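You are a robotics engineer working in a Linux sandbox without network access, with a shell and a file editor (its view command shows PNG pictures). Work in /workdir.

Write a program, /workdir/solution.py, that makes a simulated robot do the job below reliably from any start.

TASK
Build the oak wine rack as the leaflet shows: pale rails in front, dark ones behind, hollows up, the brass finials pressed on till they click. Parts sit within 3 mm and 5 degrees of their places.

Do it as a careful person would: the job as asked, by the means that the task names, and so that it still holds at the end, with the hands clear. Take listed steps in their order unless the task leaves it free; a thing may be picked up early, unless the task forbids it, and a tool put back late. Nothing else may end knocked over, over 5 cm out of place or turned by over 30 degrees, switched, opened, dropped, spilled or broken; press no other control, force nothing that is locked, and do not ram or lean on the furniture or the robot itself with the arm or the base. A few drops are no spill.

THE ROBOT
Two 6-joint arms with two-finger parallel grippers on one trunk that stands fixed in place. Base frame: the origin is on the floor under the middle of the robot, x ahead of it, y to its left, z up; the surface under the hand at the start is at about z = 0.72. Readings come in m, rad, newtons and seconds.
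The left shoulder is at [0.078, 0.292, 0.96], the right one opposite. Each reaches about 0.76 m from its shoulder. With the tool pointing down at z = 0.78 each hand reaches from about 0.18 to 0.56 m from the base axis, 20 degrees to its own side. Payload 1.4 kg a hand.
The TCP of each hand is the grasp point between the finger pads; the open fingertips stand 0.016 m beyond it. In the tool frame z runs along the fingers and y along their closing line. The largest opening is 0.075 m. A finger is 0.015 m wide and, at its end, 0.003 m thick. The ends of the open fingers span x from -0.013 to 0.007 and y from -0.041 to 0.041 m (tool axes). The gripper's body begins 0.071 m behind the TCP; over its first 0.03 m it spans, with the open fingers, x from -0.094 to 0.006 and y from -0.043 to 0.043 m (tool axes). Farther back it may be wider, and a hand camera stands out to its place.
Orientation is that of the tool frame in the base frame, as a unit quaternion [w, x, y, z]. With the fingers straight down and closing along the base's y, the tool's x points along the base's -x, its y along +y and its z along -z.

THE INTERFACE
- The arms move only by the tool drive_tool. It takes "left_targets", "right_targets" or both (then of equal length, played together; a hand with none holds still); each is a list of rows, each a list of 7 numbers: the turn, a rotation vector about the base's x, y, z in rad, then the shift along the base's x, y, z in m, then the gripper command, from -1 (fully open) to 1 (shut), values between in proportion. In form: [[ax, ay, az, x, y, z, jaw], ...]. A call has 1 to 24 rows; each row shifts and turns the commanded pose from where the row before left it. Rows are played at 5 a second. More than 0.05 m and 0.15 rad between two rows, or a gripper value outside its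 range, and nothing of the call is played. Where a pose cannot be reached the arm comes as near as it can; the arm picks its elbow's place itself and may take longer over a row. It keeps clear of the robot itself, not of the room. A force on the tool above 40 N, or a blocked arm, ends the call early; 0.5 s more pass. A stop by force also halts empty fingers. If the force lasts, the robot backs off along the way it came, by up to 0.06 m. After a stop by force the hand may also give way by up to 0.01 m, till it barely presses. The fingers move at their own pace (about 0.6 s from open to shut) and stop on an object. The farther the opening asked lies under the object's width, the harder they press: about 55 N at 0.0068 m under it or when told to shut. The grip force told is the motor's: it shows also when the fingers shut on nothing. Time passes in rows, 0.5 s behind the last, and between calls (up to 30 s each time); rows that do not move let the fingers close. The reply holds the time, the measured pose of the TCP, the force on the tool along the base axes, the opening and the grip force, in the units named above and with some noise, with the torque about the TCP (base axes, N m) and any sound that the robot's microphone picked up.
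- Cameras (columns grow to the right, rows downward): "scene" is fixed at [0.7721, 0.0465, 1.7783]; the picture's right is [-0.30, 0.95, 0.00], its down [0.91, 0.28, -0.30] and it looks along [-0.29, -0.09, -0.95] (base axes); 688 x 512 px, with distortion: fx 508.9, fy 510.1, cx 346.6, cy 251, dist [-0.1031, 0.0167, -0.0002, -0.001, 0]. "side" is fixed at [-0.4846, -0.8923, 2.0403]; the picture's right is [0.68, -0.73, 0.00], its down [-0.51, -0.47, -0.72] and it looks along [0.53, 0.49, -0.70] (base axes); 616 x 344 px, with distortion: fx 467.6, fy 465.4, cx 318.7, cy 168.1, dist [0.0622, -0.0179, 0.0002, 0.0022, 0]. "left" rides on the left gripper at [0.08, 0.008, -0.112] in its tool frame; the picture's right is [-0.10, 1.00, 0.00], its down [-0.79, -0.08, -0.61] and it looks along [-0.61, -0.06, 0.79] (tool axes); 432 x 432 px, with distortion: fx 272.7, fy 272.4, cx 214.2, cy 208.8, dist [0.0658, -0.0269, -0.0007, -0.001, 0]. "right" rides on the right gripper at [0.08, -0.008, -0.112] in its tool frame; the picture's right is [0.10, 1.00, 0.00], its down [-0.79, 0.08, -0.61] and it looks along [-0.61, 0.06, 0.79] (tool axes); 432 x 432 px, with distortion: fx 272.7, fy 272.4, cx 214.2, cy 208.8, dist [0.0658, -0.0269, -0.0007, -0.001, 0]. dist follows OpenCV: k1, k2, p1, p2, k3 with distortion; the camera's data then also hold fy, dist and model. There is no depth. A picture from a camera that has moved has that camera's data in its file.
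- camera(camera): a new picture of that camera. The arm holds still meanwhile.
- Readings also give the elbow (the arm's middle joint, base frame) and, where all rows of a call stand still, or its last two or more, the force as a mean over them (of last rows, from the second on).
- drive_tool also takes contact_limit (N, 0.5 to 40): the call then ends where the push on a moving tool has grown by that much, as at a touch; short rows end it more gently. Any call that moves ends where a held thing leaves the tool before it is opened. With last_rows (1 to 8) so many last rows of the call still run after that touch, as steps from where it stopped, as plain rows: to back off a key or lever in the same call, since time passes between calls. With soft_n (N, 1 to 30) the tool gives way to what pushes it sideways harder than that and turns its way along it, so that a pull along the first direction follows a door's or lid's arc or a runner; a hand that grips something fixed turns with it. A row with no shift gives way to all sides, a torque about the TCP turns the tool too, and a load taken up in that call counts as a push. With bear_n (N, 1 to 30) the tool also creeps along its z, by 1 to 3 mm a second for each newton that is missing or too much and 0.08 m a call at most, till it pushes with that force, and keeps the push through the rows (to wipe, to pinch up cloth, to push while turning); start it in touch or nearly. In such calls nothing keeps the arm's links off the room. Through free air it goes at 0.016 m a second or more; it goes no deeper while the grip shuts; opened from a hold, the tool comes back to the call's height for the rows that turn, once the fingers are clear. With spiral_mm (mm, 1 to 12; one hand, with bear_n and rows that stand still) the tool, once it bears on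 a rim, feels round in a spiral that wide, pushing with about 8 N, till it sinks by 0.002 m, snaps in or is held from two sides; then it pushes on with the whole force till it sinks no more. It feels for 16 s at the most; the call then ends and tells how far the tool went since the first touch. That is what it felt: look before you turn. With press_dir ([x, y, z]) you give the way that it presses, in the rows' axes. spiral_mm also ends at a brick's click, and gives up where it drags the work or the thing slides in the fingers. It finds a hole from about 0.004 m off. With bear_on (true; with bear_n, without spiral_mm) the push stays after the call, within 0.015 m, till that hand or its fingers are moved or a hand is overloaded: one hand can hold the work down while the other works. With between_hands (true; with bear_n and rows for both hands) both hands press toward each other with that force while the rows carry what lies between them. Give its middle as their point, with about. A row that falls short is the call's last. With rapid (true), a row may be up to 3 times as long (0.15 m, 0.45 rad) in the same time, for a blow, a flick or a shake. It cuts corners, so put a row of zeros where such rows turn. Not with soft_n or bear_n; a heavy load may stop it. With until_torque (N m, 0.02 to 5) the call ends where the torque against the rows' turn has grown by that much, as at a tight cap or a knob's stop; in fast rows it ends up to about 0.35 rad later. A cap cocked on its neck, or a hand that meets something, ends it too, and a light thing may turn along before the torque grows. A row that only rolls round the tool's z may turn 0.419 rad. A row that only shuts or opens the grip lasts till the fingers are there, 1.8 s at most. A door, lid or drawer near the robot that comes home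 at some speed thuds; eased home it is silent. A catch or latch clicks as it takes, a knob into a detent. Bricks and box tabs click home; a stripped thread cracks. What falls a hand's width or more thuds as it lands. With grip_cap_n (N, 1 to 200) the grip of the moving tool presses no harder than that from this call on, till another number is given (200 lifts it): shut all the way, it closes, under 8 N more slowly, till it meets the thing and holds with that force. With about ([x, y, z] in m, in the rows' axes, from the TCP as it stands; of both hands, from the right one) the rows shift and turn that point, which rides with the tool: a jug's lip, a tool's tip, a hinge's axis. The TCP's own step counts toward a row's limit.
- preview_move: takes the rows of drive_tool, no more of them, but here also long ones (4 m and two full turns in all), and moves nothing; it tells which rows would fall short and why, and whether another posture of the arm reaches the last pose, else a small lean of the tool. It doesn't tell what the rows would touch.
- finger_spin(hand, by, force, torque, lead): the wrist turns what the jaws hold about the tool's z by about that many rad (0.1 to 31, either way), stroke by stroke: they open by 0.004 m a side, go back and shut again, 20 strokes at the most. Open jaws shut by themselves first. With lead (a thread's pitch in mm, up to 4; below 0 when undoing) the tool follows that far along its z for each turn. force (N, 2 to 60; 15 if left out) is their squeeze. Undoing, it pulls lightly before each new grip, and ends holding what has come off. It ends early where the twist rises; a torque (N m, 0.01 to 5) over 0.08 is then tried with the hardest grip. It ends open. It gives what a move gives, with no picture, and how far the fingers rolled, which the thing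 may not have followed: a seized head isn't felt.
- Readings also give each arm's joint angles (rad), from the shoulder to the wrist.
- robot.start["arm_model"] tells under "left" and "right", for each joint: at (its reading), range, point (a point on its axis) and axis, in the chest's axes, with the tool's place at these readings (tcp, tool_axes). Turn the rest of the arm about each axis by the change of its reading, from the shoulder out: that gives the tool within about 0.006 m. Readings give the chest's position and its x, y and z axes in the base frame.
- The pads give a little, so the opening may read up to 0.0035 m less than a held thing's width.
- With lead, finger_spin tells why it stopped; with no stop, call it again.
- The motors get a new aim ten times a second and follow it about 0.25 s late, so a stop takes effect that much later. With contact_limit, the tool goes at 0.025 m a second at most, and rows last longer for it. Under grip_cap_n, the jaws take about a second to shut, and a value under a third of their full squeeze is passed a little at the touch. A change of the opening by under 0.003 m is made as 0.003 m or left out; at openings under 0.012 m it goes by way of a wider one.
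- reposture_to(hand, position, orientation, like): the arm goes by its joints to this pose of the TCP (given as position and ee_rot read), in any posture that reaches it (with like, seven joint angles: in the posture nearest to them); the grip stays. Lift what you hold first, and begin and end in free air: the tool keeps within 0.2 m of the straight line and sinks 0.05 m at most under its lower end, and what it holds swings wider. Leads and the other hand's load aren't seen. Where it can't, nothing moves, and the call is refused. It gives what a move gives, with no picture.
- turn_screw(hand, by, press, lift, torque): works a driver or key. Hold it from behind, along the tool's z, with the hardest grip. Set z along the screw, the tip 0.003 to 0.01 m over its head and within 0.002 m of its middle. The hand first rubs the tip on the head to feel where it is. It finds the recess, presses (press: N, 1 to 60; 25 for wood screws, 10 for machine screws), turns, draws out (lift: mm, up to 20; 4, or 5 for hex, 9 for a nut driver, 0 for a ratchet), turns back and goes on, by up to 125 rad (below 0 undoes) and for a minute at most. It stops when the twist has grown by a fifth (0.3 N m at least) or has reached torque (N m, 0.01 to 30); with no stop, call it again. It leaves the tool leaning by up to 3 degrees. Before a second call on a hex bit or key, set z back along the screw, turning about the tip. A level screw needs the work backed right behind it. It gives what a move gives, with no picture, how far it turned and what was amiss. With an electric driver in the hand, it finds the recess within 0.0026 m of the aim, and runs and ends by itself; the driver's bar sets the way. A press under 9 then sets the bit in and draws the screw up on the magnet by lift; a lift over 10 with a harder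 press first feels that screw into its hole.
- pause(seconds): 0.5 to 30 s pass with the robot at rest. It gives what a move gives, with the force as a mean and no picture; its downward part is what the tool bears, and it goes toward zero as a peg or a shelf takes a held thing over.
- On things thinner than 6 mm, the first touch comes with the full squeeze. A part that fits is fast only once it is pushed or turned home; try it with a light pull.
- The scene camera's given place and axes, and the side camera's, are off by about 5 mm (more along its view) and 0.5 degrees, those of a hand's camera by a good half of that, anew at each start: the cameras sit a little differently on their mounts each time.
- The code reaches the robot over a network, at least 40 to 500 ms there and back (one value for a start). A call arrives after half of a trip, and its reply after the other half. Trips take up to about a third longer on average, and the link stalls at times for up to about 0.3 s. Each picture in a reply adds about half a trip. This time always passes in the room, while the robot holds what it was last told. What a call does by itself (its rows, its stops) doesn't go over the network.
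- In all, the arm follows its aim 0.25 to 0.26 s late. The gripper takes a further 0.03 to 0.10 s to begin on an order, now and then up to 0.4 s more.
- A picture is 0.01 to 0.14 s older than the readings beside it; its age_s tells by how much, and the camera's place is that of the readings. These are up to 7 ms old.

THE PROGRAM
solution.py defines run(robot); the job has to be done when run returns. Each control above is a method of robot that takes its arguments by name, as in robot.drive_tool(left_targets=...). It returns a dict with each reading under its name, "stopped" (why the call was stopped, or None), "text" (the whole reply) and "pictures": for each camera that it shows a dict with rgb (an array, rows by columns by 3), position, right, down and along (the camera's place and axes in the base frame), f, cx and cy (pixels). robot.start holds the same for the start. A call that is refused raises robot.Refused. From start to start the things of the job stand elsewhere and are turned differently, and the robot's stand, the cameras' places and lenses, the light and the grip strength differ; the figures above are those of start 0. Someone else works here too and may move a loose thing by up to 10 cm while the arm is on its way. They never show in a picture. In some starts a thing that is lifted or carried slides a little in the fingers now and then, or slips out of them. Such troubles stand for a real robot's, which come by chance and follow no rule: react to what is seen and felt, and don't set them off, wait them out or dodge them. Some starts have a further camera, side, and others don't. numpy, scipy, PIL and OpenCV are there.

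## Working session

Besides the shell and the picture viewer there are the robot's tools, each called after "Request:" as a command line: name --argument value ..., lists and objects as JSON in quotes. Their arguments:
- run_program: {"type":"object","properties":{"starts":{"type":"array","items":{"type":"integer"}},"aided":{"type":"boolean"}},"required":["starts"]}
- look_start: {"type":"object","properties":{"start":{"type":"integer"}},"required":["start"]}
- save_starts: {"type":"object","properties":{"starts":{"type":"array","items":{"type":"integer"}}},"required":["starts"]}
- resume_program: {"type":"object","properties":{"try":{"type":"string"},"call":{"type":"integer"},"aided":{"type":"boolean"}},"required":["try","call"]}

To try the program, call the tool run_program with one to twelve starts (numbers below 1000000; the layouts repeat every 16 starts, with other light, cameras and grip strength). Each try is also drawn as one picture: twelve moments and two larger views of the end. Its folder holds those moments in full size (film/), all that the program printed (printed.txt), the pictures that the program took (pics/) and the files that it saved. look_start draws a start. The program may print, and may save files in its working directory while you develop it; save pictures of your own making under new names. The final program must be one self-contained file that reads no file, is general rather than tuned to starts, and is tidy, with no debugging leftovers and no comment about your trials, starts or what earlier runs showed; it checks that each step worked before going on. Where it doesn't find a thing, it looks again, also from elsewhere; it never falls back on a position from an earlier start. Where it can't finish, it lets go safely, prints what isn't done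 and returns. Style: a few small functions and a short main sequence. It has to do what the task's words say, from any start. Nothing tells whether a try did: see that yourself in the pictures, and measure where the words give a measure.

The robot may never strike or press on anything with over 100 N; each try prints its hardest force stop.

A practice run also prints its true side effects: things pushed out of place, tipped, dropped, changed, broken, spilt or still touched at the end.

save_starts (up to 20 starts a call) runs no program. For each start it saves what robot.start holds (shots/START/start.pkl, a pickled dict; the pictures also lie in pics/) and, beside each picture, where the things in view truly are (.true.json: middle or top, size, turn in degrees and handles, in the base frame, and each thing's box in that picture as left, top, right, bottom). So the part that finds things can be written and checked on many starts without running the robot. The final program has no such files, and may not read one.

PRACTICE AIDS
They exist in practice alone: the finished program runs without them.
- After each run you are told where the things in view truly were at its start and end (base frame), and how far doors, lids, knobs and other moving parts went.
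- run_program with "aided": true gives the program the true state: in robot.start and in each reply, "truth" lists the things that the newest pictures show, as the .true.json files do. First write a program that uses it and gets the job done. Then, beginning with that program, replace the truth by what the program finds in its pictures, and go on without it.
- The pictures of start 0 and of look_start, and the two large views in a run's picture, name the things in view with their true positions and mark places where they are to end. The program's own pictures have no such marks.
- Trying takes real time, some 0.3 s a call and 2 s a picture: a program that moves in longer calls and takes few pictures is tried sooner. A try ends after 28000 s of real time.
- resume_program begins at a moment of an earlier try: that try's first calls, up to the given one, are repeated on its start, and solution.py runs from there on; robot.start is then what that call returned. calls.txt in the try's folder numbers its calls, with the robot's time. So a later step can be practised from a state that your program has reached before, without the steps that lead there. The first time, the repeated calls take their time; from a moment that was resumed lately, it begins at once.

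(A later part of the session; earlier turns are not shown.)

```bash
cd /workdir && cat src/c_vision.py src/g_arm.py; cat dev.py; cat full_dev.py; cat mont.py; ls runs | tail -30; df -h . | tail -1
```

```text
# ---------------------------------------------------------------- pictures

TO_FEATURES = np.array([[0.2, 0.3, 0.1], [1.1, -1.1, 0.0], [0.0, 0.8, -0.8]], np.float32)
LIGHT = np.array([0.1, 0.0, 0.4])
SEEMING = np.array([0.2, 0.2, 0.4])
FINGER_RIM = np.array([[6.1, 0, 13.9], [6.1, 2.4, 13.9], [6.1, 7.2, -12.5], [6.1, 25.1, -56.1]]) * MM


class View:
    """One picture with its lens and the pose of its camera."""

    def __init__(self, picture, camera=None):
        self.rgb, self.camera = np.asarray(picture["rgb"]), camera
        self.focal = np.array([picture["f"], picture.get("fy", picture["f"])])
        self.centre = np.array([picture["cx"], picture["cy"]])
        self.dist = np.array(picture.get("dist", np.zeros(5)), float)
        axes = np.array([picture["right"], picture["down"], picture["along"]], float).T
        self.pose = pose(picture["position"], Rotation.from_matrix(axes).as_matrix())
        self.features = self.rgb.astype(np.float32) @ TO_FEATURES.T
        self.free = np.ones(self.rgb.shape[:2], np.uint8)

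    def project(self, points):
        """Pixels of points in the base frame; far off the picture for those out of sight."""
        p = apply(inv(self.pose), points)
        x, y = (p[:, :2] / np.maximum(p[:, 2:], 1e-4)).T
        k1, k2, p1, p2, k3 = self.dist
        r2 = np.minimum(x * x + y * y, 1.5)
        k = 1 + r2 * (k1 + r2 * (k2 + r2 * k3))
        bent = np.c_[x * k + 2 * p1 * x * y + p2 * (r2 + 2 * x * x), y * k + p1 * (r2 + 2 * y * y) + 2 * p2 * x * y]
        return np.where(p[:, 2:] > 0.01, np.clip(bent, -9, 9), 9) * self.focal + self.centre

    def rays(self, pixels):
        if not len(pixels):
            return np.zeros((0, 3))
        flat = cv2.undistortPoints(((pixels - self.centre) / self.focal)[:, None], np.eye(3), self.dist)[:, 0]
        return unit(np.c_[flat, np.ones(len(flat))]) @ self.pose[:3, :3].T

    def sample(self, image, pixels):
        pixels = pixels.astype(np.float32)
        return cv2.remap(image, pixels[..., 0], pixels[..., 1], cv2.INTER_LINEAR, borderMode=cv2.BORDER_REPLICATE)

    def shows(self, pixels, border=4):
        size = np.array(self.free.shape[::-1])
        inside = ((pixels > border) & (pixels < size - 1 - border)).all(1)
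        u, v = np.clip(pixels, 0, size - 1).round().astype(int).T
        return inside & (self.free[v, u] > 0)

    def blot(self, image, things, colour=None):
        """Zero what the things, or their solids of one colour, may cover, with some pixels to spare."""
        for thing in things:
            T = thing.pose
            eye = apply(inv(T), self.pose[:3, 3])
            for solid in (solid for solid in thing.shape.solids if colour in (None, solid.colour)):
                is_ball = solid.radius and not solid.axis.any()
                points = apply(T, solid.outline(eye)[0][::12] if is_ball else solid.hull_points())
                points = points[apply(inv(self.pose), points)[:, 2] > 0.011]
                if len(points) > 2:
                    hull = cv2.convexHull(self.project(points).round().astype(np.int32))
                    cv2.fillConvexPoly(image, hull, 0)
                    cv2.polylines(image, [hull], True, 0, 7)
        return image

    def expect(self, things, pixels):
        """Index of the thing, normal and colour that the model puts at each pixel."""
        _, index, normal, colour = cast(things, self.pose[:3, 3], self.rays(pixels))
        colour[index < 0], normal[index < 0] = PALETTE["table"], Z
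        return index, normal, colour


def contrasts(colour, normal, backdrop, to_eye):
    """The steps of colour to expect between the two sides of edges: as they are, with glaring tops, and in the dark."""
    lit, off_mat = colour * (0.62 + normal @ LIGHT)[..., None], (colour != PALETTE["grey"]).any(-1)
    shading = (colour[0] == colour[1]).all(1, keepdims=True)
    glossy = (normal[..., 2] > 0.7) & (to_eye[:, 2] < 0.7) & off_mat
    shiny = np.where(glossy[..., None], 0.4 * lit + 140, lit)
    dim = np.where((backdrop & off_mat.all(0))[..., None], PALETTE["black"], lit)
    plain = unit(np.where(shading, colour[0], lit[1] - lit[0]) @ TO_FEATURES.T) * np.where(shading, 0.7, 1)
    glaring = np.where(glossy.any(0)[:, None], unit((shiny[1] - shiny[0]) @ TO_FEATURES.T), plain)
    shaded = np.where(shading, -plain, unit((dim[1] - dim[0]) @ TO_FEATURES.T))
    return np.stack([plain, glaring, shaded], 2)


class Edges:
    """Points on the model's edges that a view should show, and where it does show them."""

    def __init__(self, view, things, spacing=3.0, others=()):
        self.view, self.things, eye, scene = view, things, view.pose[:3, 3], [*things, *others]
        rows = [t.shape.edges_from(apply(inv(t.pose), eye)) for t in things]
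        owner = np.concatenate([np.full(len(r), i) for i, r in enumerate(rows)])
        points = np.vstack([apply(t.pose, r[:, :3]) for t, r in zip(things, rows)])
        steps = np.vstack([r[:, 3:6] @ t.pose[:3, :3].T for t, r in zip(things, rows)])
        rows = np.vstack(rows)
        pixels = view.project(points)
        along = view.project(points + steps) - pixels
        stride = 2 ** np.clip(np.round(np.log2(spacing / (np.linalg.norm(along, axis=1) + 1e-6))), 0, 9)
        keep = np.flatnonzero(view.shows(pixels) & (rows[:, 6] % stride == 0))
        sight = points[keep] - eye
        keep = keep[cast(scene, eye, unit(sight))[0] > np.linalg.norm(sight, axis=1) - 0.002]
        across = unit(along[keep]) @ [[0, 1], [-1, 0]]
        sides = view.expect(scene, np.vstack([pixels[keep] + s * across for s in (-1.5, 1.5)]))
        index, normal, colour = (np.stack(np.split(a, 2)) for a in sides)
        own, shading = (index == owner[keep]) * 1.0, (colour[0] == colour[1]).all(1)
        real = own.any(0) & ~(shading & ((normal[0] * normal[1]).sum(1) > 0.75))
        self.contrasts = contrasts(colour, normal, index < 0, unit(eye - points[keep]))[real]
        self.local, self.owner, self.across = rows[keep[real], :3], owner[keep[real]], across[real]
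        self.shading, self.outward = shading[real], (own[0] - own[1])[real]
        self.found = self.weight = self.reach = None

    def points(self):
        poses = np.array([thing.pose for thing in self.things])[self.owner]
        return np.einsum("nij,nj->ni", poses[:, :3, :3], self.local) + poses[:, :3, 3]

    def owned_by(self, thing):
        return np.array([thing in (None, other) for other in self.things])[self.owner]

    def rise(self, steps):
        """How much of each step of colour is of an expected kind."""
        return (steps @ self.contrasts).max(2)

    def search(self, reach):
        """Find across each edge, within its reach in pixels, the step of colour that the model expects."""
        start = self.view.project(self.points())
        self.found, self.weight, self.reach = start, np.zeros(len(start)), reach * np.ones(len(start))
        if not len(start):
            return
        offsets = np.arange(-int(self.reach.max()) - 2, int(self.reach.max()) + 2.1, 0.5)
        pixels = start[:, None] + offsets[:, None] * self.across[:, None]
        along = (self.across @ [[0, 1], [-1, 0]])[:, None]
        profile = sum(self.view.sample(self.view.features, pixels + s * along) for s in (-1, 0, 1)) / 3
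        slope, offsets = profile[:, 4:] - profile[:, :-4], offsets[2:-2]
        rise = self.rise(slope)
        agree = np.clip(rise / (np.linalg.norm(slope, axis=2) + 1), 0, 1)
        peak = (rise[:, 1:-1] >= rise[:, :-2]) & (rise[:, 1:-1] > rise[:, 2:])
        far = np.abs(offsets) / self.reach[:, None]
        score = np.where(peak, (rise * agree ** 2 * np.exp(-0.5 * far ** 2) * (far < 1.2))[:, 1:-1], 0)
        rows, k = np.arange(len(start)), score.argmax(1) + 1
        before, best, after = (rise[rows, k + s] for s in (-1, 0, 1))
        shift = offsets[k] + 0.25 * (after - before) / np.maximum(2 * best - before - after, 1e-3)
        good = (score.max(1) > 2.5) & (agree[rows, k] > 0.45)
        self.found = start + np.where(good, shift, 0)[:, None] * self.across
        self.weight = np.where(good & self.view.shows(self.found, 2), np.clip(best / 20, 0, 1), 0)

    def misfit(self):
        """Pixels by which each edge was found off the model."""
        return ((self.found - self.view.project(self.points())) * self.across).sum(1)

    def hits(self):
        return (self.weight > 0) & (np.abs(self.misfit()) < 1.2)

    def slopes(self, direction):
        """Pixels by which each point moves in its direction as each number in the belief changes."""
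        points, view = self.points(), self.view
        p = apply(inv(view.pose), points)
        a = direction * view.focal / p[:, 2:]
        slope = np.c_[a, -(a * p[:, :2]).sum(1) / p[:, 2]] @ view.pose[:3, :3].T
        relative = np.array([thing.motion() for thing in self.things]) - view.camera.motion()
        return np.einsum("ni,nij->nj", np.c_[slope, np.cross(points, slope)], relative[self.owner])

    def evidence(self, J, left):
        """The normal equations of what is left of the misfit; each thing may seem a bit shifted or swollen."""
        w = self.weight / (self.reach ** 2 / 4 + 2 * left ** 2)
        A = np.c_[J, left]
        total = (A.T * w) @ A
        for own in self.owner == np.unique(self.owner)[:, None]:
            N = np.c_[self.across, self.outward][own]
            B = (N.T * w[own]) @ A[own]
            total -= B.T @ np.linalg.solve((N.T * w[own]) @ N + np.diag(SEEMING ** -2), B)
        return total

    def votes(self, steps, blur):
        """How much contrast the edges would lie on after each of these steps of the belief."""
        if not len(self.owner):
            return np.zeros(len(steps))
        shifts = np.stack([self.slopes(axis) @ steps.T for axis in np.eye(2)], -1)
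        pixels, side = self.view.project(self.points())[:, None] + shifts, 1.2 * blur * self.across[:, None]
        image = cv2.GaussianBlur(self.view.features, (0, 0), blur)
        step = self.view.sample(image, pixels + side) - self.view.sample(image, pixels - side)
        rise = self.rise(step)
        return np.clip(rise * np.abs(rise) / (np.linalg.norm(step, axis=2) + 1) / 20, -0.5, 1).sum(0)


class FingerEdges(Edges):
    """The outer edges of the dark fingers in their own camera's view."""

    def __init__(self, view, arm):
        corners = FINGER_RIM + Y * arm.opening / 2
        shares = [np.linspace(0.4, 0.6, 3), np.linspace(0.08, 0.92, 14), np.linspace(0.08, 0.85, 22)]
        rows = np.array([[*(a + (b - a) * share), *unit(b - a) * MM]
                         for a, b, some in zip(corners, corners[1:], shares) for share in some])
        rows = np.vstack([rows, rows * [1, -1, 1, -1, 1, -1]])
        self.view, self.things, self.local, self.owner = view, [arm], rows[:, :3], np.zeros(len(rows), int)
        along = view.project(apply(arm.pose, rows[:, :3] + rows[:, 3:])) - view.project(self.points())
        self.across, self.contrasts = unit(along) @ [[0, -1], [1, 0]], np.tile([[1.0], [0.1], [0.1]], (len(rows), 1, 1))
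        self.shading, self.outward = np.zeros(len(rows), bool), np.zeros(len(rows))
# ---------------------------------------------------------------- one arm


def read_pose(reply, side):
    w, x, y, z = reply[side + "_ee_rot"]
    return pose(reply[side + "_position"], Rotation.from_quat([x, y, z, w]).as_matrix())


class Arm:
    """What is known of one arm: its command, its reading, and how both differ from the truth."""

    def __init__(self, belief, start, side):
        self.belief, self.side, self.sign = belief, side, 1 if side == "left" else -1
        model = start["arm_model"][side]
        self.foot = pose(np.round(start["chest position"], 3) + np.multiply(model["point"][0], (1, 1, 0)))
        self.stand = Frame(belief, self.foot, spread(13 * MM, 0.8 * DEG))
        self.offsets = belief.slot(np.eye(6) * (2 * DEG) ** 2)
        self.sag = belief.slot(np.diag(SAG ** 2))
        self.drift = belief.slot(np.diag(DRIFT ** 2))
        self.q = self.angles(model["at"])
        self.mount = inv(self.foot @ link_poses(self.q)[6, 0]) @ View(start["pictures"][side]).pose
        self.camera = Frame(belief, self.mount, spread(3 * MM, 0.3 * DEG), self)
        self.aim, self.command, self.slack = self.q, self.q, np.zeros(6)
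        self.lags, self.held, self.grip = np.array([LAG, LAG]), None, None
        self.opening = self.asked = start[side + "_gripper_width"]
        self.shunned, self.mishaps = [], 0

    def angles(self, reading):
        """The robot's seven joint readings as the six angles used here."""
        signs = [-self.sign, 1, 1, 1, self.sign, -self.sign]
        return (np.delete(reading, 2) - np.array([0, 0, 1, 0, 1, 0]) * np.pi / 2) * signs

    def read(self, tool, q, blur):
        """Take in a reading of the tool's pose, whose turn is rounded by blur, with rough joint angles."""
        links = self.foot @ link_poses(q)[:, 0]
        weights = 1 / np.repeat([0.08 * MM, blur], 3)
        J = jacobian(links, links[6, :3, 3]) * weights[:, None]
        q = q + np.linalg.solve(J.T @ J + np.eye(6) / 0.0006 ** 2, J.T @ (gap(tool, links[6]) * weights))
        moved = np.maximum(np.abs(q - self.q) - 0.001, 0)
        keep = np.exp(-np.linalg.norm(moved) / 2)
        self.belief.fade(self.drift, keep, np.diag((1 - keep ** 2) * DRIFT ** 2 + (0.3 * np.minimum(moved, PLAY)) ** 2))
        self.slack, self.q = np.clip(self.slack - (q - self.q), -PLAY, PLAY), q

    def error(self, q):
        """True joint angles less the read ones."""
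        mean = self.belief.mean
        return mean[self.offsets] + mean[self.sag] * gravity(q) + mean[self.drift] + self.slack

    def links(self, q):
        """True poses of the links and the tool at rows of read joint angles."""
        return self.stand.pose @ link_poses(q + self.error(q))

    @property
    def pose(self):
        return self.links(self.q)[6, 0]

    def joints_for(self, tools):
        """The readings at which the tool truly has these poses."""
        q = solve_joints(inv(self.stand.pose) @ tools)
        return q - self.error(q - self.error(q))

    def jacobian(self, point):
        return jacobian(self.links(self.q)[:, 0], point)

    def lag(self, sign):
        """How far each joint's aim must lead to turn it this way."""
        return sign * np.where(sign > 0, *self.lags)

    def learn_lags(self, before):
        """Learn from a move in free air that began at these joint angles."""
        lead, moved = self.aim - self.q, self.q - before
        for lags, sign in zip(self.lags, (1, -1)):
            slid = (sign * moved > 0.004) & (sign * lead > 0)
            lags += 0.5 * np.where(slid | (sign * lead > lags), np.clip(sign * lead, 0.3 * LAG, 2.2 * LAG) - lags, 0)

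    def strained(self):
        """Whether something holds the arm back more than its friction can; joints nearly in line wander more."""
        return (np.abs(self.aim - self.q) > (2.5 * LAG + 0.02) * max(1, -2 * self.q[2], 1.4 * abs(self.q[4]))).any()

    def effort(self, q):
        """A cost for rows of joint angles near a limit, a stretched and unsteady elbow, or where a step went wrong."""
        least, stretch = margin(q).min(-1), np.maximum(-0.7 - q[..., 2].min(-1), 0)
        cost = (np.maximum(0.35 - least, 0) / 0.3) ** 2 + (stretch / 0.18) ** 2 + 0.05 * np.abs(q[..., 0, 4:]).sum(-1)
        for posture in self.shunned:
            cost += 0.6 * np.exp(-((q - posture) ** 2).sum(-1).min(-1) / 0.3 ** 2)
        return np.where(least > 0.06, cost, np.inf)

    def brace(self, q):
        """What must be added to the aim for the soft joints to bear the load."""
        if not self.held:
            return 0
        links = self.links(q)[:, 0]
        return WEIGHTS[self.held.kind] * jacobian(links, (links[6] @ self.held.local)[:3, 3])[2] / STIFFNESS

    def motion(self):
        twists = self.stand.motion()
        twists[:, self.offsets] = twists[:, self.drift] = self.jacobian(np.zeros(3))
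        twists[:, self.sag] = twists[:, self.offsets] * gravity(self.q)
        return twists

    def body(self, q=None, as_read=False):
        """The arm's links and, last, its gripper, as things."""
        q = self.q if q is None else q
        links = (self.foot @ link_poses(q) if as_read else self.links(q))[:, 0]
        shapes = [*LINK_SHAPES.items(), (6, jaw_shape(round(self.opening / MM)))]
        return [Thing("arm", shape, links[i], 0.015 if as_read else 0.02, as_read) for i, shape in shapes]

    def bulk(self, q=None):
        """The arm as an obstacle: where it truly is, and where the robot's own guard takes it to be."""
        return self.body(q) + self.body(q, True)

    def room(self, q, opening, things, load=None, spare=0.0):
        """The least room for the arm with its load at rows of joint angles, less a spare for each row."""
        hand, spare = hand_points(round(opening / MM)), np.ones((len(np.atleast_2d(q)), 1)) * spare
        loaded = np.vstack([hand, np.pad(apply(load.local, load.shape.skin), ((0, 0), (0, 1)))]) if load else hand
        true, read, least = self.links(q), self.foot @ link_poses(q), 0.02
        for links, balls, as_read in ((true, loaded, False), (read, hand, True)):
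            some = [thing for thing in things if thing.as_read == as_read]
            least = clearance(some, arm_centres(links), (ARM_BALLS[:, 4] * MM + spare).ravel(), least)
            least = clearance(some, carry(links[6], balls[:, :3]), (balls[:, 3] + spare).ravel(), least)
        folded = carry(np.linalg.solve(read[1], read[6]), loaded[:, :3])
        return clearance([UPPER_ARM], folded, (loaded[:, 3] + spare).ravel(), least)
import sys;sys.path.insert(0,'/workdir')
import lib
from lib import *
import os,re
LOG=None
def log(*a,**k):
    global LOG
    if LOG is None: LOG=open('log.txt','w')
    print(*a,file=LOG,flush=True,**k)
NPIC=[0]
def dump(E,tag=''):
    NPIC[0]+=1;os.makedirs('o',exist_ok=True)
    cv2.imwrite('o/%03d_%s.jpg'%(NPIC[0],tag),tile([draw(e,1.5 if e.view.rgb.shape[1]<500 else 1.27) for e in E],len(E)),[cv2.IMWRITE_JPEG_QUALITY,88])
def tool_at(p,pitch=0,yaw=0): return pose(p,turn(Z*yaw*DEG)@turn(-Y*pitch*DEG)@DOWN)

class Spy:
    def __init__(s,r): s.n=0;s.r=r;s.start=r.start;s.Refused=r.Refused;s.truth=r.start.get('truth')
    def __getattr__(s,n):
        def f(**k):
            try: o=getattr(s.r,n)(**k);s.n+=1
            except s.Refused as e: log('   REFUSED',n,e);raise
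            if o.get('truth'): s.truth=o['truth']
            for kk in o:
                if 'out of reach' in kk: log('   SHORT',kk,o[kk],'call',s.n)
            if o.get('stopped'): log('   STOP',n,o['stopped'],'call',s.n)
            if o.get('heard'): log('   HEARD',n,o['heard'],'call',s.n,'F',o.get('left_contact_force'),o.get('right_contact_force'))
            for l in o.get('text','').split('\n'):
                if n!='camera' and not re.match(r'(clock|left|right|chest|truth|stop|heard)',l) and l.strip(): log('   TEXT',l[:300])
            return o
        return f
START=[int((re.findall(r'start(\d+)',os.getcwd()) or [0])[0])]
def true_off(rig,part):
    t=getattr(rig.robot,'truth',None)
    if not t or part.kind=='finial': return ''
    c=apply(inv(rig.base.pose)@part.pose,part.shape.bounds.mean(0))+origin(START[0]);x=min(t,key=lambda x:np.linalg.norm(x['centre']-c));d=(c-x['centre'])*1e3
    return 'est-true %s tilt %s'%(d,x.get('tilt')) if np.linalg.norm(d)<30 else ''
_study=Rig.study
def study(self,views,watched=()):
    names=[next((a.side for a in self.arms if a.camera is v.camera),'scene') for v in views]
    before=[w.pose for w in watched];ab=[a.pose for a in self.arms];t0=time.time()
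    if SNAP[0]: snap(self,'s/%03d.pkl'%(NPIC[0]+1),views=views,watched=watched,truth=getattr(self.robot,'truth',None))
    E=_study(self,views,watched);dump(E,'_'.join(names))
    log(' look#%d'%NPIC[0],names,[None if support([e]) is None else float(round(support([e]),2)) for e in E],*['%s d%s'%(a.side[0],gap(a.pose,b)*1e3) for a,b in zip(self.arms,ab) if a.side in names],
        *['| %s %s d%s %s'%(w.kind,None if support(E,w) is None else round(support(E,w),2),gap(w.pose,b)*1e3,true_off(self,w)) for w,b in zip(watched,before)])
    return E
SNAP=[True]
Rig.study=study
_step=Rig.step
STEPS=[]
def step(self,arm,change,**k):
    q,l=arm.q.copy(),arm.aim-arm.q;_step(self,arm,change,**k);log('   step want',change*1e3,'got',(arm.q-q)*1e3,'lead',(arm.aim-arm.q)*1e3,'F',self.reply[arm.side+'_contact_force'])
Rig.step=step
_settle=Rig.settle
def settle(self,arm,errors,tol):
    e=errors()[0];r=_settle(self,arm,errors,tol);log('  settle',e*1e3,'->',errors()[0]*1e3);return r
Rig.settle=settle
_slide=Rig.slide
def slide(self,arm,goal,*a,**k):
    d=gap(goal,arm.pose);_slide(self,arm,goal,*a,**k);log('  slide',d[:3]*1e3,'left',gap(goal,arm.pose)*1e3,'F',self.reply[arm.side+'_contact_force'],'w %.1f'%(arm.opening*1e3))
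Rig.slide=slide
_travel=Rig.travel
def travel(self,arm,goal,*a,**k):
    t0=time.process_time();_travel(self,arm,goal,*a,**k);log('  travel',arm.side,'left',(goal-arm.q)*1e3,'cpu %.1f'%(time.process_time()-t0),'clock',self.reply['clock'])
Rig.travel=travel
def desc(h):
    T=h.grip.tool;return '%s p%s z%s y%s c%.2f s%d'%(h.arm.side[0],(T[:3,3]*1e3).round().astype(int),T[:3,2].round(1),T[:3,1].round(1),h.cost,h.short*1e3)

def snap(rig,path,**extra):
    os.makedirs(os.path.dirname(path) or '.',exist_ok=True)
    keep,rig.records=rig.records,[]
    names={id(v):k for k,v in {**SHAPES,'BASE':BASE,'STAND':STAND,'robot':rig.robot,'reply':rig.reply}.items()}
    for v in extra.get('views',()): names[id(v.features)]='features'
    class P(pickle.Pickler):
        def persistent_id(s,o): return names.get(id(o))
    with open(path,'wb') as f: P(f).dump(dict(rig=rig,call=getattr(rig.robot,'n',0),**extra))
    rig.records=keep
def unsnap(path,robot=None):
    class U(pickle.Unpickler):
        def persistent_load(s,k): return {**SHAPES,'BASE':BASE,'STAND':STAND,'robot':robot,'reply':robot and robot.start,'features':None}[k]
    d=U(open(path,'rb')).load()
    d['rig'].unchecked=list(d['rig'].unchecked);d['rig'].records=[]
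    for v in d.get('views',()): v.features=v.rgb.astype(np.float32)@TO_FEATURES.T
    return d

_drive=Rig.drive
DRIVES=[]
def drive(self,arm,aims,*a,**k):
    q,aim=arm.q.copy(),arm.aim.copy()
    try: _drive(self,arm,aims,*a,**k)
    finally:
        with open('drives.pkl','ab') as f: pickle.dump(dict(side=arm.side,q0=q,aim0=aim,aims=np.array(aims),q=arm.q.copy(),aim=arm.aim.copy(),who=sys._getframe(2).f_code.co_name+'/'+sys._getframe(3).f_code.co_name+'/'+sys._getframe(4).f_code.co_name,held=arm.held and arm.held.kind,F=self.reply[arm.side+'_contact_force'],T=self.reply[arm.side+'_ft_torque'],n=self.robot.n),f)
Rig.drive=drive

def wrap(name,before=None,after=None):
    f=getattr(lib,name)
    def g(*a,**k):
        if before: before(*a,**k)
        r=f(*a,**k)
        if after: after(r,*a,**k)
        return r
    setattr(lib,name,g);globals()[name]=g
def rel(rig,T): return '%s tilt%.0f yaw%.0f'%((apply(inv(rig.base.pose),T[:3,3])*1e3).round().astype(int),np.arccos(np.clip(T[2,2],-1,1))/DEG,np.arctan2(T[1,0],T[0,0])/DEG)
_ex=lib.examine
FOUND=[]
def ex(rig,kind,T):
    r=_ex(rig,kind,T);FOUND.extend((f,i) for i,f in enumerate(r));return r
lib.examine=ex
_fp=lib.find_parts
def fp(rig,views,kind):
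    old=[p for p in rig.parts if p not in rig.unchecked];FOUND.clear();t0=time.process_time();QUIET[0]=1;_fp(rig,views,kind);QUIET[0]=0
    F=sorted(FOUND,key=lambda x:-x[0].score)
    def ag(p):
        f,i=min(F,key=lambda x:np.linalg.norm(gap(x[0].pose,p.guess)));return '%.2f%s'%(f.agreement,'L'*i) if np.linalg.norm(gap(f.pose,p.guess))<1e-6 else '-'
    new=[p for p in rig.parts if p.kind==kind and p not in old and F and ag(p)!='-']
    if new: log('  found',kind,*[ag(p)+'?'*(p in rig.unchecked)+' '+rel(rig,p.pose) for p in new],*(['(L %.2f %s)'%(f.agreement,rel(rig,f.pose)) for f,i in F if i][:1] if len(new)==1 and 'L' not in ag(new[0]) else []),sep=' | ')
    elif F and F[0][0].agreement>0.3 and any(p.kind==kind for p in rig.lost): log('  none',kind,*['%.2f%s %s'%(f.agreement,'L'*i,rel(rig,f.pose)) for f,i in F[:2]],sep=' | ')
lib.find_parts=fp
QUIET=[0]
_lose=Rig.lose
def lose(self,part): QUIET[0] or log('  LOSE',part.kind,rel(self,part.pose));_lose(self,part)
Rig.lose=lose
def at_seat(rig,seat):
    i=rig.seats.index(seat);log('== seat',i,seat.kind,seat.pegs,'call',rig.robot.n,'clock',rig.reply['clock'],time.strftime('%H:%M:%S'));snap(rig,'call%d.pkl'%rig.robot.n)
wrap('work_on',at_seat)
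wrap('pick',lambda rig,part,hold:log('- pick',rel(rig,part.pose),desc(hold)))
wrap('place',lambda rig,seat,hold:(log('- place',desc(hold),'call',rig.robot.n),snap(rig,'call%d.pkl'%rig.robot.n)))
wrap('hand_over',lambda rig,giver,m:(log('- hand_over',desc(m.take),rel(rig,giver.links(m.q)[6,0]@giver.held.local),'call',rig.robot.n),snap(rig,'call%d.pkl'%rig.robot.n)))
wrap('put_down',lambda rig,arm,*a:log('- put_down'))
wrap('recover',lambda rig,seat,t:(log('- RECOVER',sys.exc_info()[1],'call',rig.robot.n),snap(rig,'call%d.pkl'%rig.robot.n)))
wrap('survey',lambda rig,spot,arm=None:log('- survey',arm and arm.side,np.round(spot,2)))
wrap('press',lambda rig,part,*a:log('- press',part.kind,a,'call',rig.robot.n),lambda r,rig,*a:log('  pressed',rig.snapped))
wrap('drive_home',lambda rig,seat:log('  heights',(seat.depth-sunk(rig,seat.part,seat))*1e3,'astray %.1f'%(astray(rig,seat.part,seat)*1e3)))
wrap('leave',lambda rig:(log('- leave call',rig.robot.n,'clock',rig.reply['clock'],time.strftime('%H:%M:%S')),snap(rig,'call%d.pkl'%rig.robot.n)))
def guarded(robot):
    try: lib.run(Spy(robot))
    except (Exception,SystemExit):
        import traceback;log(traceback.format_exc());print('CRASH')
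LIMIT=[7]
def _count(rig,seat,t):
    LIMIT[0]-=1
    if LIMIT[0]<0: raise SystemExit
wrap('recover',None,lambda r,*a:_count(*a))

DROP=dict(p=0,first=0,rng=np.random.default_rng(START[0]+1000),row=None,seat=0)
_follow=Rig.follow
def follow(self,arm,path,speed,opening=None):
    DROP['row']=None;seat=next((i for i,s in enumerate(self.seats) if not s.done),0)
    if arm.held and speed>0.09 and seat>=DROP['first'] and DROP['rng'].uniform()<DROP['p']*(0.3 if DROP['seat']==seat+1 else 1):
        rows=paced([arm.q,*path],speed);DROP.update(row=int(DROP['rng'].uniform(0,0.85)*len(rows)),width=arm.grip.width,seat=seat+1)
        log('- DROP',arm.held.kind,'row',DROP['row'],'of',len(rows),rel(self,arm.links(rows[DROP['row']])[6,0]@arm.held.local))
    try: _follow(self,arm,path,speed,opening)
    finally: DROP['row']=None
Rig.follow=follow
def dropping(s,**k):
    f=s.__getattr__('drive_tool');key=next(x for x in k if x.endswith('targets'));r=DROP['row']
    if r is None: return f(**k)
    if r>=len(k[key]): DROP['row']-=len(k[key]);return f(**k)
    rows=[list(x) for x in k[key][:r+3]]
    for x in rows[r:]: x[6]=1-(DROP['width']+0.02)/0.0375
    f(**{key:rows});f(**{key:[[0]*6+[rows[-1][6]]]*3});o=dict(f(**{key:[[0]*6+[1.0]]*4}));o['stopped']='let fall';DROP['row']=None
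    return o
Spy.drive_tool=dropping
def odd(rig):
    O=origin(START[0]);N=np.array([T[:3,3]+(Z*0.021 if k=='post' else 0) for k,T in nominal(O)]+[apply(s.part.pose,s.part.shape.bounds.mean(0))-rig.base.pose[:3,3]+O for s in rig.seats if s.part])
    for t in getattr(rig.robot,'truth',None) or ():
        if np.linalg.norm(N-t['centre'],axis=1).min()>0.008: log('  ODD',t['name'],((t['centre']-O)*1e3).round(),{k:v for k,v in t.items() if k in('tilt','turn','yaw')})
wrap('search',None,lambda r,rig:(odd(rig),log('  lost',[p.kind for p in rig.lost])))
import sys;sys.path.insert(0,'/workdir')
from dev import *
def run(robot): guarded(robot)
import sys,cv2,numpy as np
# mont.py out cols scale files...
out,cols,sc=sys.argv[1],int(sys.argv[2]),float(sys.argv[3])
ims=[]
for f in sys.argv[4:]:
    im=cv2.imread(f); im=cv2.resize(im,None,fx=sc,fy=sc,interpolation=cv2.INTER_CUBIC if sc>1 else cv2.INTER_AREA)
    cv2.putText(im,f.split('/')[-1][:-4],(4,14),0,0.5,(0,0,255),1); ims.append(im)
h=max(i.shape[0] for i in ims);w=max(i.shape[1] for i in ims)
rows=(len(ims)+cols-1)//cols
o=np.zeros((rows*h,cols*w,3),np.uint8)
for k,i in enumerate(ims): o[k//cols*h:k//cols*h+i.shape[0],k%cols*w:k%cols*w+i.shape[1]]=i
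cv2.imwrite(out,o)
022_start25
022_start26
022_start28
022_start31
023_start14
023_start18
023_start31
023_start33
023_start39
023_start5
023_start52
023_start61
025_start11
025_start20
025_start27
025_start34
025_start4
025_start47
025_start55
025_start62
026_start300
026_start301
026_start302
026_start303
026_start304
026_start305
026_start306
026_start307
026_start308
026_start309
/dev/vda        252G   33G   49G  41% /
```

```bash
cd /workdir && ls runs/026_start306 runs/026_start306/film; ls runs/026_start306/pics | tail -5; tail -5 runs/026_start306/calls.txt | cut -c1-400; for s in 301 302 303 305 306 307; do echo == $s; cat runs/026_start$s/printed.txt; done; cat src/d_belief.py
```

```text
runs/026_start306:
calls.txt
film
film.png
pics
printed.txt
solution.py

runs/026_start306/film:
00_0s.png
01_133s.png
02_305s.png
03_602s.png
04_828s.png
05_1083s.png
06_1293s.png
07_1568s.png
08_1776s.png
09_2073s.png
10_2193s.png
11_2318s.png
989_right.png
994_left.json
994_left.png
995_right.json
995_right.png
1116 2260.1 s reposture_to
1117 2260.3 s camera
1118 2280.2 s reposture_to
1119 2298.5 s reposture_to
1120 2317.4 s reposture_to
== 301
dark rail, tier 1: the dark rail is not seen where it should be
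dark rail, tier 1: the dark rail does not go over its pegs
post, tier 2: stopped in row 14 (left hand): the held thing left the tool; the commanded pose is now the measured one
finial, tier 3: stopped in row 5 (left hand): the held thing left the tool; the commanded pose is now the measured one
finial, tier 3: stopped in row 18 (left hand): the held thing left the tool; the commanded pose is now the measured one
The rack is built.
== 302
dark rail, tier 3: stopped in row 12 (right hand): the held thing left the tool; the commanded pose is now the measured one
tie, tier 3: stopped in row 4 (left hand): the held thing left the tool; the commanded pose is now the measured one
finial, tier 3: stopped in row 9 (right hand): the held thing left the tool; the commanded pose is now the measured one
finial, tier 3: stopped in row 6 (right hand): the held thing left the tool; the commanded pose is now the measured one
finial, tier 3: stopped in row 8 (left hand): the held thing left the tool; the commanded pose is now the measured one
finial, tier 3: right hand out of reach, approached as far as the arm can
finial, tier 3: right hand out of reach, approached as far as the arm can
finial, tier 3: right hand out of reach, approached as far as the arm can
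finial, tier 3: right hand out of reach, approached as far as the arm can
The rack is built.
== 303
finial, tier 3: the right arm is held back
finial, tier 3: the finial is not seen where it should be
finial, tier 3: the finial does not go over its pegs
finial, tier 3: the finial does not go over its pegs
finial, tier 3: the finial does not go over its pegs
finial, tier 3: stopped in row 5 (right hand): the held thing left the tool; the commanded pose is now the measured one
The rack is built.
== 305
finial, tier 3: left hand out of reach, approached as far as the arm can
The rack is built.
== 306
finial, tier 3: the finial does not go over its pegs
finial, tier 3: the finial does not go over its pegs
finial, tier 3: the finial does not go over its pegs
finial, tier 3: there is no room to put the finial down
finial, tier 3: there is no room to put the finial down
finial, tier 3: there is no room to put the finial down
finial, tier 3: there is no room to put the finial down
finial, tier 3: there is no room to put the finial down
finial, tier 3: there is no room to put the finial down
Not done: finial (tier 3)
== 307
finial, tier 3: the right arm is held back
The rack is built.
# ---------------------------------------------------------------- estimation

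AGREED = 0.5


class Belief:
    """One Gaussian over everything that the pictures correct, six numbers to a slot."""

    def __init__(self, slots):
        self.mean, self.cov, self.used = np.zeros(6 * slots), np.zeros((6 * slots, 6 * slots)), 0

    def slot(self, cov):
        self.used += 6
        slot = slice(self.used - 6, self.used)
        self.fade(slot, 0, cov)
        return slot

    def fade(self, slot, keep, cov):
        """Keep only a share of what a slot has learnt, and add uncertainty."""
        self.mean[slot] *= keep
        self.cov[slot] *= keep
        self.cov[:, slot] *= keep
        self.cov[slot, slot] += cov

    def fix(self, slot):
        """Take a slot as exact from now on, and all else relative to it."""
        self.cov = self.cov - self.cov[:, slot] @ np.linalg.pinv(self.cov[slot, slot], 1e-9) @ self.cov[slot]


class Frame:
    """A thing or camera with an uncertain pose, at rest or riding on a carrier."""

    def __init__(self, belief, guess, cov, carrier=None, kind=None, shape=None):
        self.belief, self.kind, self.shape, self.slot = belief, kind, shape, belief.slot(cov)
        self.guess, self.carrier = guess, carrier

    def reset(self, guess, cov, carrier=None):
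        self.belief.fade(self.slot, 0, cov)
        self.guess, self.carrier = guess, carrier

    def loosen(self, cov):
        self.belief.fade(self.slot, 1, cov)

    @property
    def local(self):
        return nudge(self.guess, self.belief.mean[self.slot])

    @property
    def pose(self):
        return self.carrier.pose @ self.local if self.carrier else self.local

    def motion(self):
        """The frame's twist about the origin for a change of each number in the belief."""
        twists = self.carrier.motion() if self.carrier else np.zeros((6, len(self.belief.mean)))
        R = self.carrier.pose[:3, :3] if self.carrier else np.eye(3)
        twists[:, self.slot] = np.block([[R, np.cross(self.pose[:3, 3], R.T).T], [0 * R, R]])
        return twists


def fit(belief, views, trace, reaches, start=0.0):
    """Correct the belief, beginning start away from it, till the model's edges lie on those in the views."""
    prior, cov = belief.mean, belief.cov
    belief.mean = prior + start
    for reach in reaches:
        for view in views:
            view.pose = view.camera.pose
        edges = [trace(view, 5 if reach > 5 else 3) for view in views]
        slopes = [e.slopes(e.across) for e in edges]
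        for e, J in zip(edges, slopes):
            e.search(np.minimum(reach, 2 + 3 * np.sqrt(np.abs(((J @ cov) * J).sum(1)))))
        misfits, begun = [e.misfit() for e in edges], belief.mean
        for _ in range(4):
            moved = belief.mean - begun
            total = sum(e.evidence(J, misfit - J @ moved) for e, J, misfit in zip(edges, slopes, misfits))
            H, pull = total[:-1, :-1], total[:-1, -1]
            posterior = np.linalg.solve(np.eye(len(H)) + cov @ H, cov)
            belief.mean = prior + posterior @ (pull + H @ (belief.mean - prior))
    belief.cov = (posterior + posterior.T) / 2
    for view in views:
        view.pose = view.camera.pose
    return edges


def support(edges, thing=None, enough=20):
    """The share of a thing's edges between colours that was found in place, or None if few were in view."""
    hits = np.concatenate([e.hits()[e.owned_by(thing) & ~e.shading] for e in edges])
    return hits.mean() if len(hits) >= enough else None


def supports(edges, things=()):
    """The support of each view and each of these things, as far as it can be told."""
    shares = [support([e]) for e in edges] + [support(edges, thing) for thing in things]
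    return [share for share in shares if share is not None]


def rough_step(belief, views, things, random):
    """A step of the belief, within its uncertainty, that brings the model near the edges in the views."""
    edges = [Edges(view, things, 10) for view in views]
    values, vectors = np.linalg.eigh(belief.cov)
    steps = np.zeros((1, len(values)))
    for size, blur in ((1, 5), (0.4, 3.5), (0.2, 2.5)):
        noise = (random.normal(size=(800, len(values))) * np.sqrt(np.abs(values))) @ vectors.T
        steps = np.vstack([steps, steps[np.arange(800) % len(steps)] + size * noise])
        steps = steps[np.argsort(-sum(e.votes(steps, blur) for e in edges))[:8]]
    return steps[0]


def best_fit(belief, views, things, watched=(), doubts=(), tries=4):
    """Fit, and again with growing doubts about some slots while a view or a watched thing agrees badly."""
    mean, cov, results = belief.mean, belief.cov, []
    random = np.random.default_rng(0)
    for k in range(tries):
        belief.mean, belief.cov = mean.copy(), cov.copy()
        for slot, doubt in doubts:
            belief.fade(slot, 1, k ** 2 * doubt)
        for view in views:
            view.pose = view.camera.pose
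        start = rough_step(belief, views, things, random) if k else 0.0
        edges = fit(belief, views, lambda view, spacing: Edges(view, things, spacing), (12, 7, 4, 2.5, 2), start)
        shares = supports(edges, watched)
        results.append((np.mean(shares or [0]) - 0.015 * k, belief.mean, belief.cov, edges))
        if min(shares, default=1) > 0.65:
            break
    _, belief.mean, belief.cov, edges = max(results, key=first)
    if min(supports(edges), default=0) < AGREED:
        belief.mean, belief.cov = mean, cov
    for view in views:
        view.pose = view.camera.pose
    return edges
```

```bash
cd /workdir && ls -la runs/026_start300/film runs/026_start300/*.png; python3 -c "
import cv2,glob
for f in sorted(glob.glob('runs/026_start300/film/*'))+glob.glob('runs/026_start300/*.png'): print(f,cv2.imread(f).shape)"
```

```text
-rw-r--r-- 1 agent agent 1571257 Jan  1  1970 runs/026_start300/film.png

runs/026_start300/film:
total 3520
drwxr-xr-x 2 agent agent   4096 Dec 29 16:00 .
drwxr-xr-x 4 agent agent   4096 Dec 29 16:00 ..
-rw-r--r-- 1 agent agent 311410 Jan  1  1970 00_0s.png
-rw-r--r-- 1 agent agent 290651 Jan  1  1970 01_67s.png
-rw-r--r-- 1 agent agent 307759 Jan  1  1970 02_160s.png
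-rw-r--r-- 1 agent agent 287955 Jan  1  1970 03_245s.png
-rw-r--r-- 1 agent agent 305749 Jan  1  1970 04_371s.png
-rw-r--r-- 1 agent agent 290768 Jan  1  1970 05_565s.png
-rw-r--r-- 1 agent agent 285692 Jan  1  1970 06_785s.png
-rw-r--r-- 1 agent agent 283249 Jan  1  1970 07_906s.png
-rw-r--r-- 1 agent agent 303526 Jan  1  1970 08_1051s.png
-rw-r--r-- 1 agent agent 302817 Jan  1  1970 09_1196s.png
-rw-r--r-- 1 agent agent 302032 Jan  1  1970 10_1485s.png
-rw-r--r-- 1 agent agent 300588 Jan  1  1970 11_1661s.png
runs/026_start300/film/00_0s.png (400, 640, 3)
runs/026_start300/film/01_67s.png (400, 640, 3)
runs/026_start300/film/02_160s.png (400, 640, 3)
runs/026_start300/film/03_245s.png (400, 640, 3)
runs/026_start300/film/04_371s.png (400, 640, 3)
runs/026_start300/film/05_565s.png (400, 640, 3)
runs/026_start300/film/06_785s.png (400, 640, 3)
runs/026_start300/film/07_906s.png (400, 640, 3)
runs/026_start300/film/08_1051s.png (400, 640, 3)
runs/026_start300/film/09_1196s.png (400, 640, 3)
runs/026_start300/film/10_1485s.png (400, 640, 3)
runs/026_start300/film/11_1661s.png (400, 640, 3)
runs/026_start300/film.png (1000, 1280, 3)
```

```bash
cd /workdir && cat > ends.py <<'EOF'
import sys,cv2,glob,numpy as np
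# ends.py out runs... : the two large end views of each run, cropped
ims=[]
for r in sys.argv[2:]:
    im=cv2.imread(r+'/film.png'); c=im[600:1000].copy(); cv2.putText(c,r.split('/')[-1],(4,390),0,0.7,(0,0,255),2); ims.append(c)
cv2.imwrite(sys.argv[1],np.vstack(ims))
EOF
python3 ends.py /tmp/e.png runs/026_start300 runs/026_start301 runs/026_start302
```

```text
(no output)
```

View /tmp/e.png

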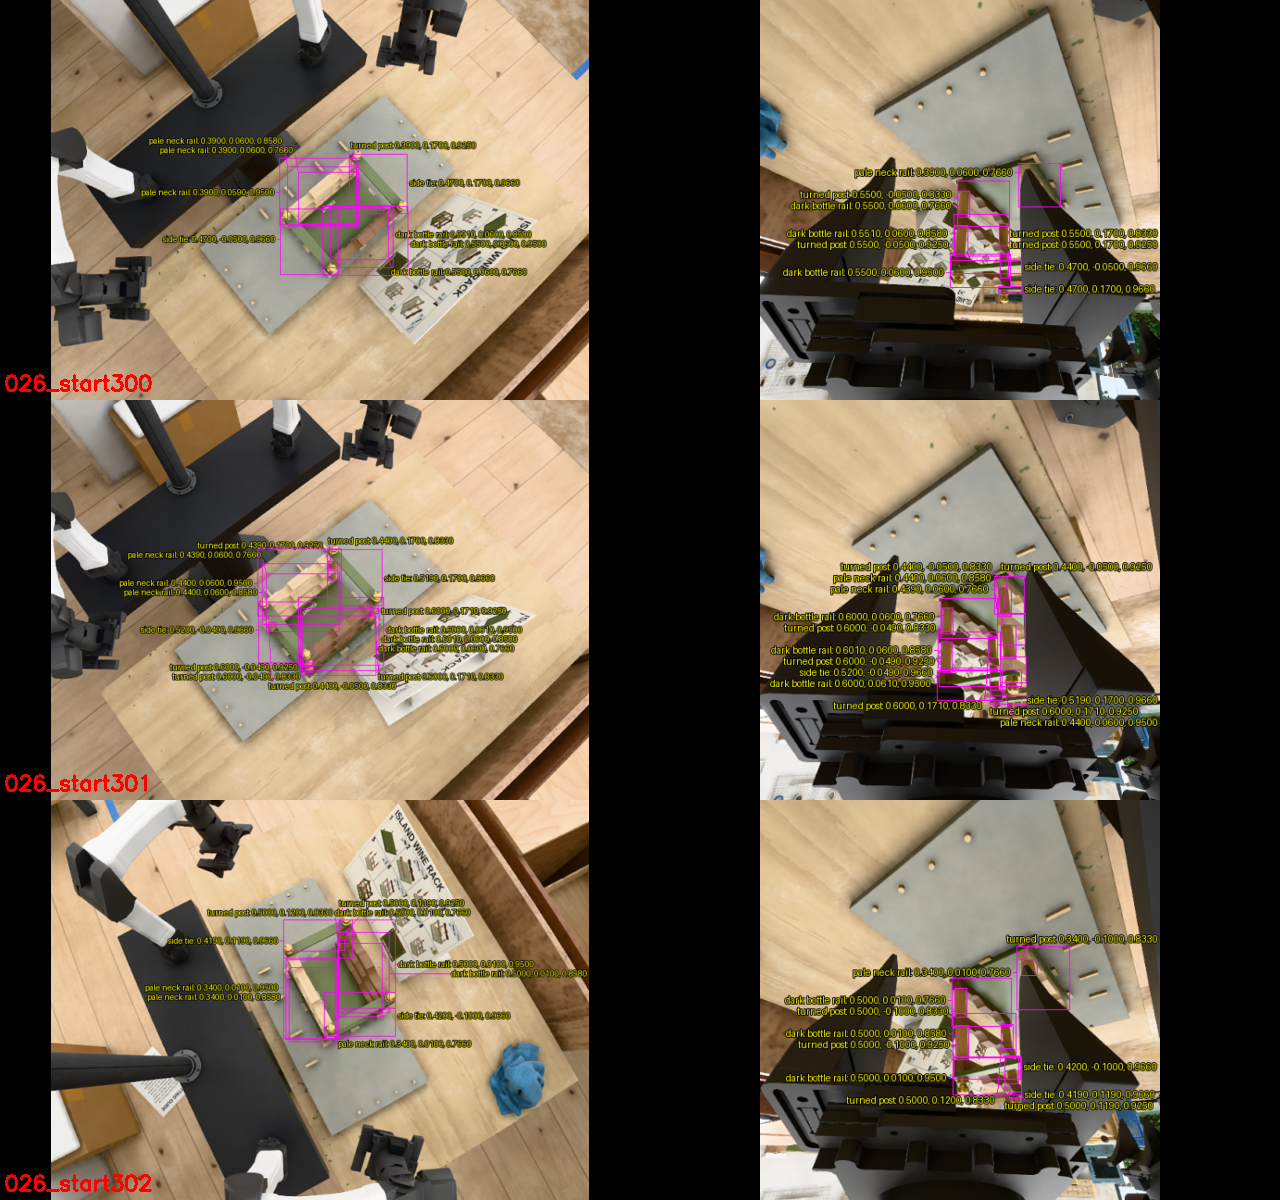

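```bash
cd /workdir && cat > ends.py <<'EOF'
import sys,cv2,glob,numpy as np
# ends.py out runs... : last film frame of each run, cropped round the rack
ims=[]
for r in sys.argv[2:]:
    im=cv2.imread(sorted(glob.glob(r+'/film/11_*'))[0]); f=im.astype(float);b,g,rr=f[...,0],f[...,1],f[...,2]
    m=cv2.GaussianBlur(((g>rr)&(g>b+18)).astype(np.float32),(0,0),25);m[:60]=m[-60:]=0;m[:,:150]=m[:,-150:]=0
    y,x=np.unravel_index(m.argmax(),m.shape);y=int(np.clip(y,110,290))
    c=cv2.resize(im[y-110:y+110,x-110:x+110],None,fx=2,fy=2,interpolation=cv2.INTER_CUBIC); cv2.putText(c,r.split('/')[-1],(4,16),0,0.6,(0,0,255),2); ims.append(c)
while len(ims)%4: ims.append(0*ims[0])
cv2.imwrite(sys.argv[1],np.vstack([np.hstack(ims[k:k+4]) for k in range(0,len(ims),4)]))
EOF
python3 ends.py /tmp/e.png runs/026_start30*
```

```text
(no output)
```

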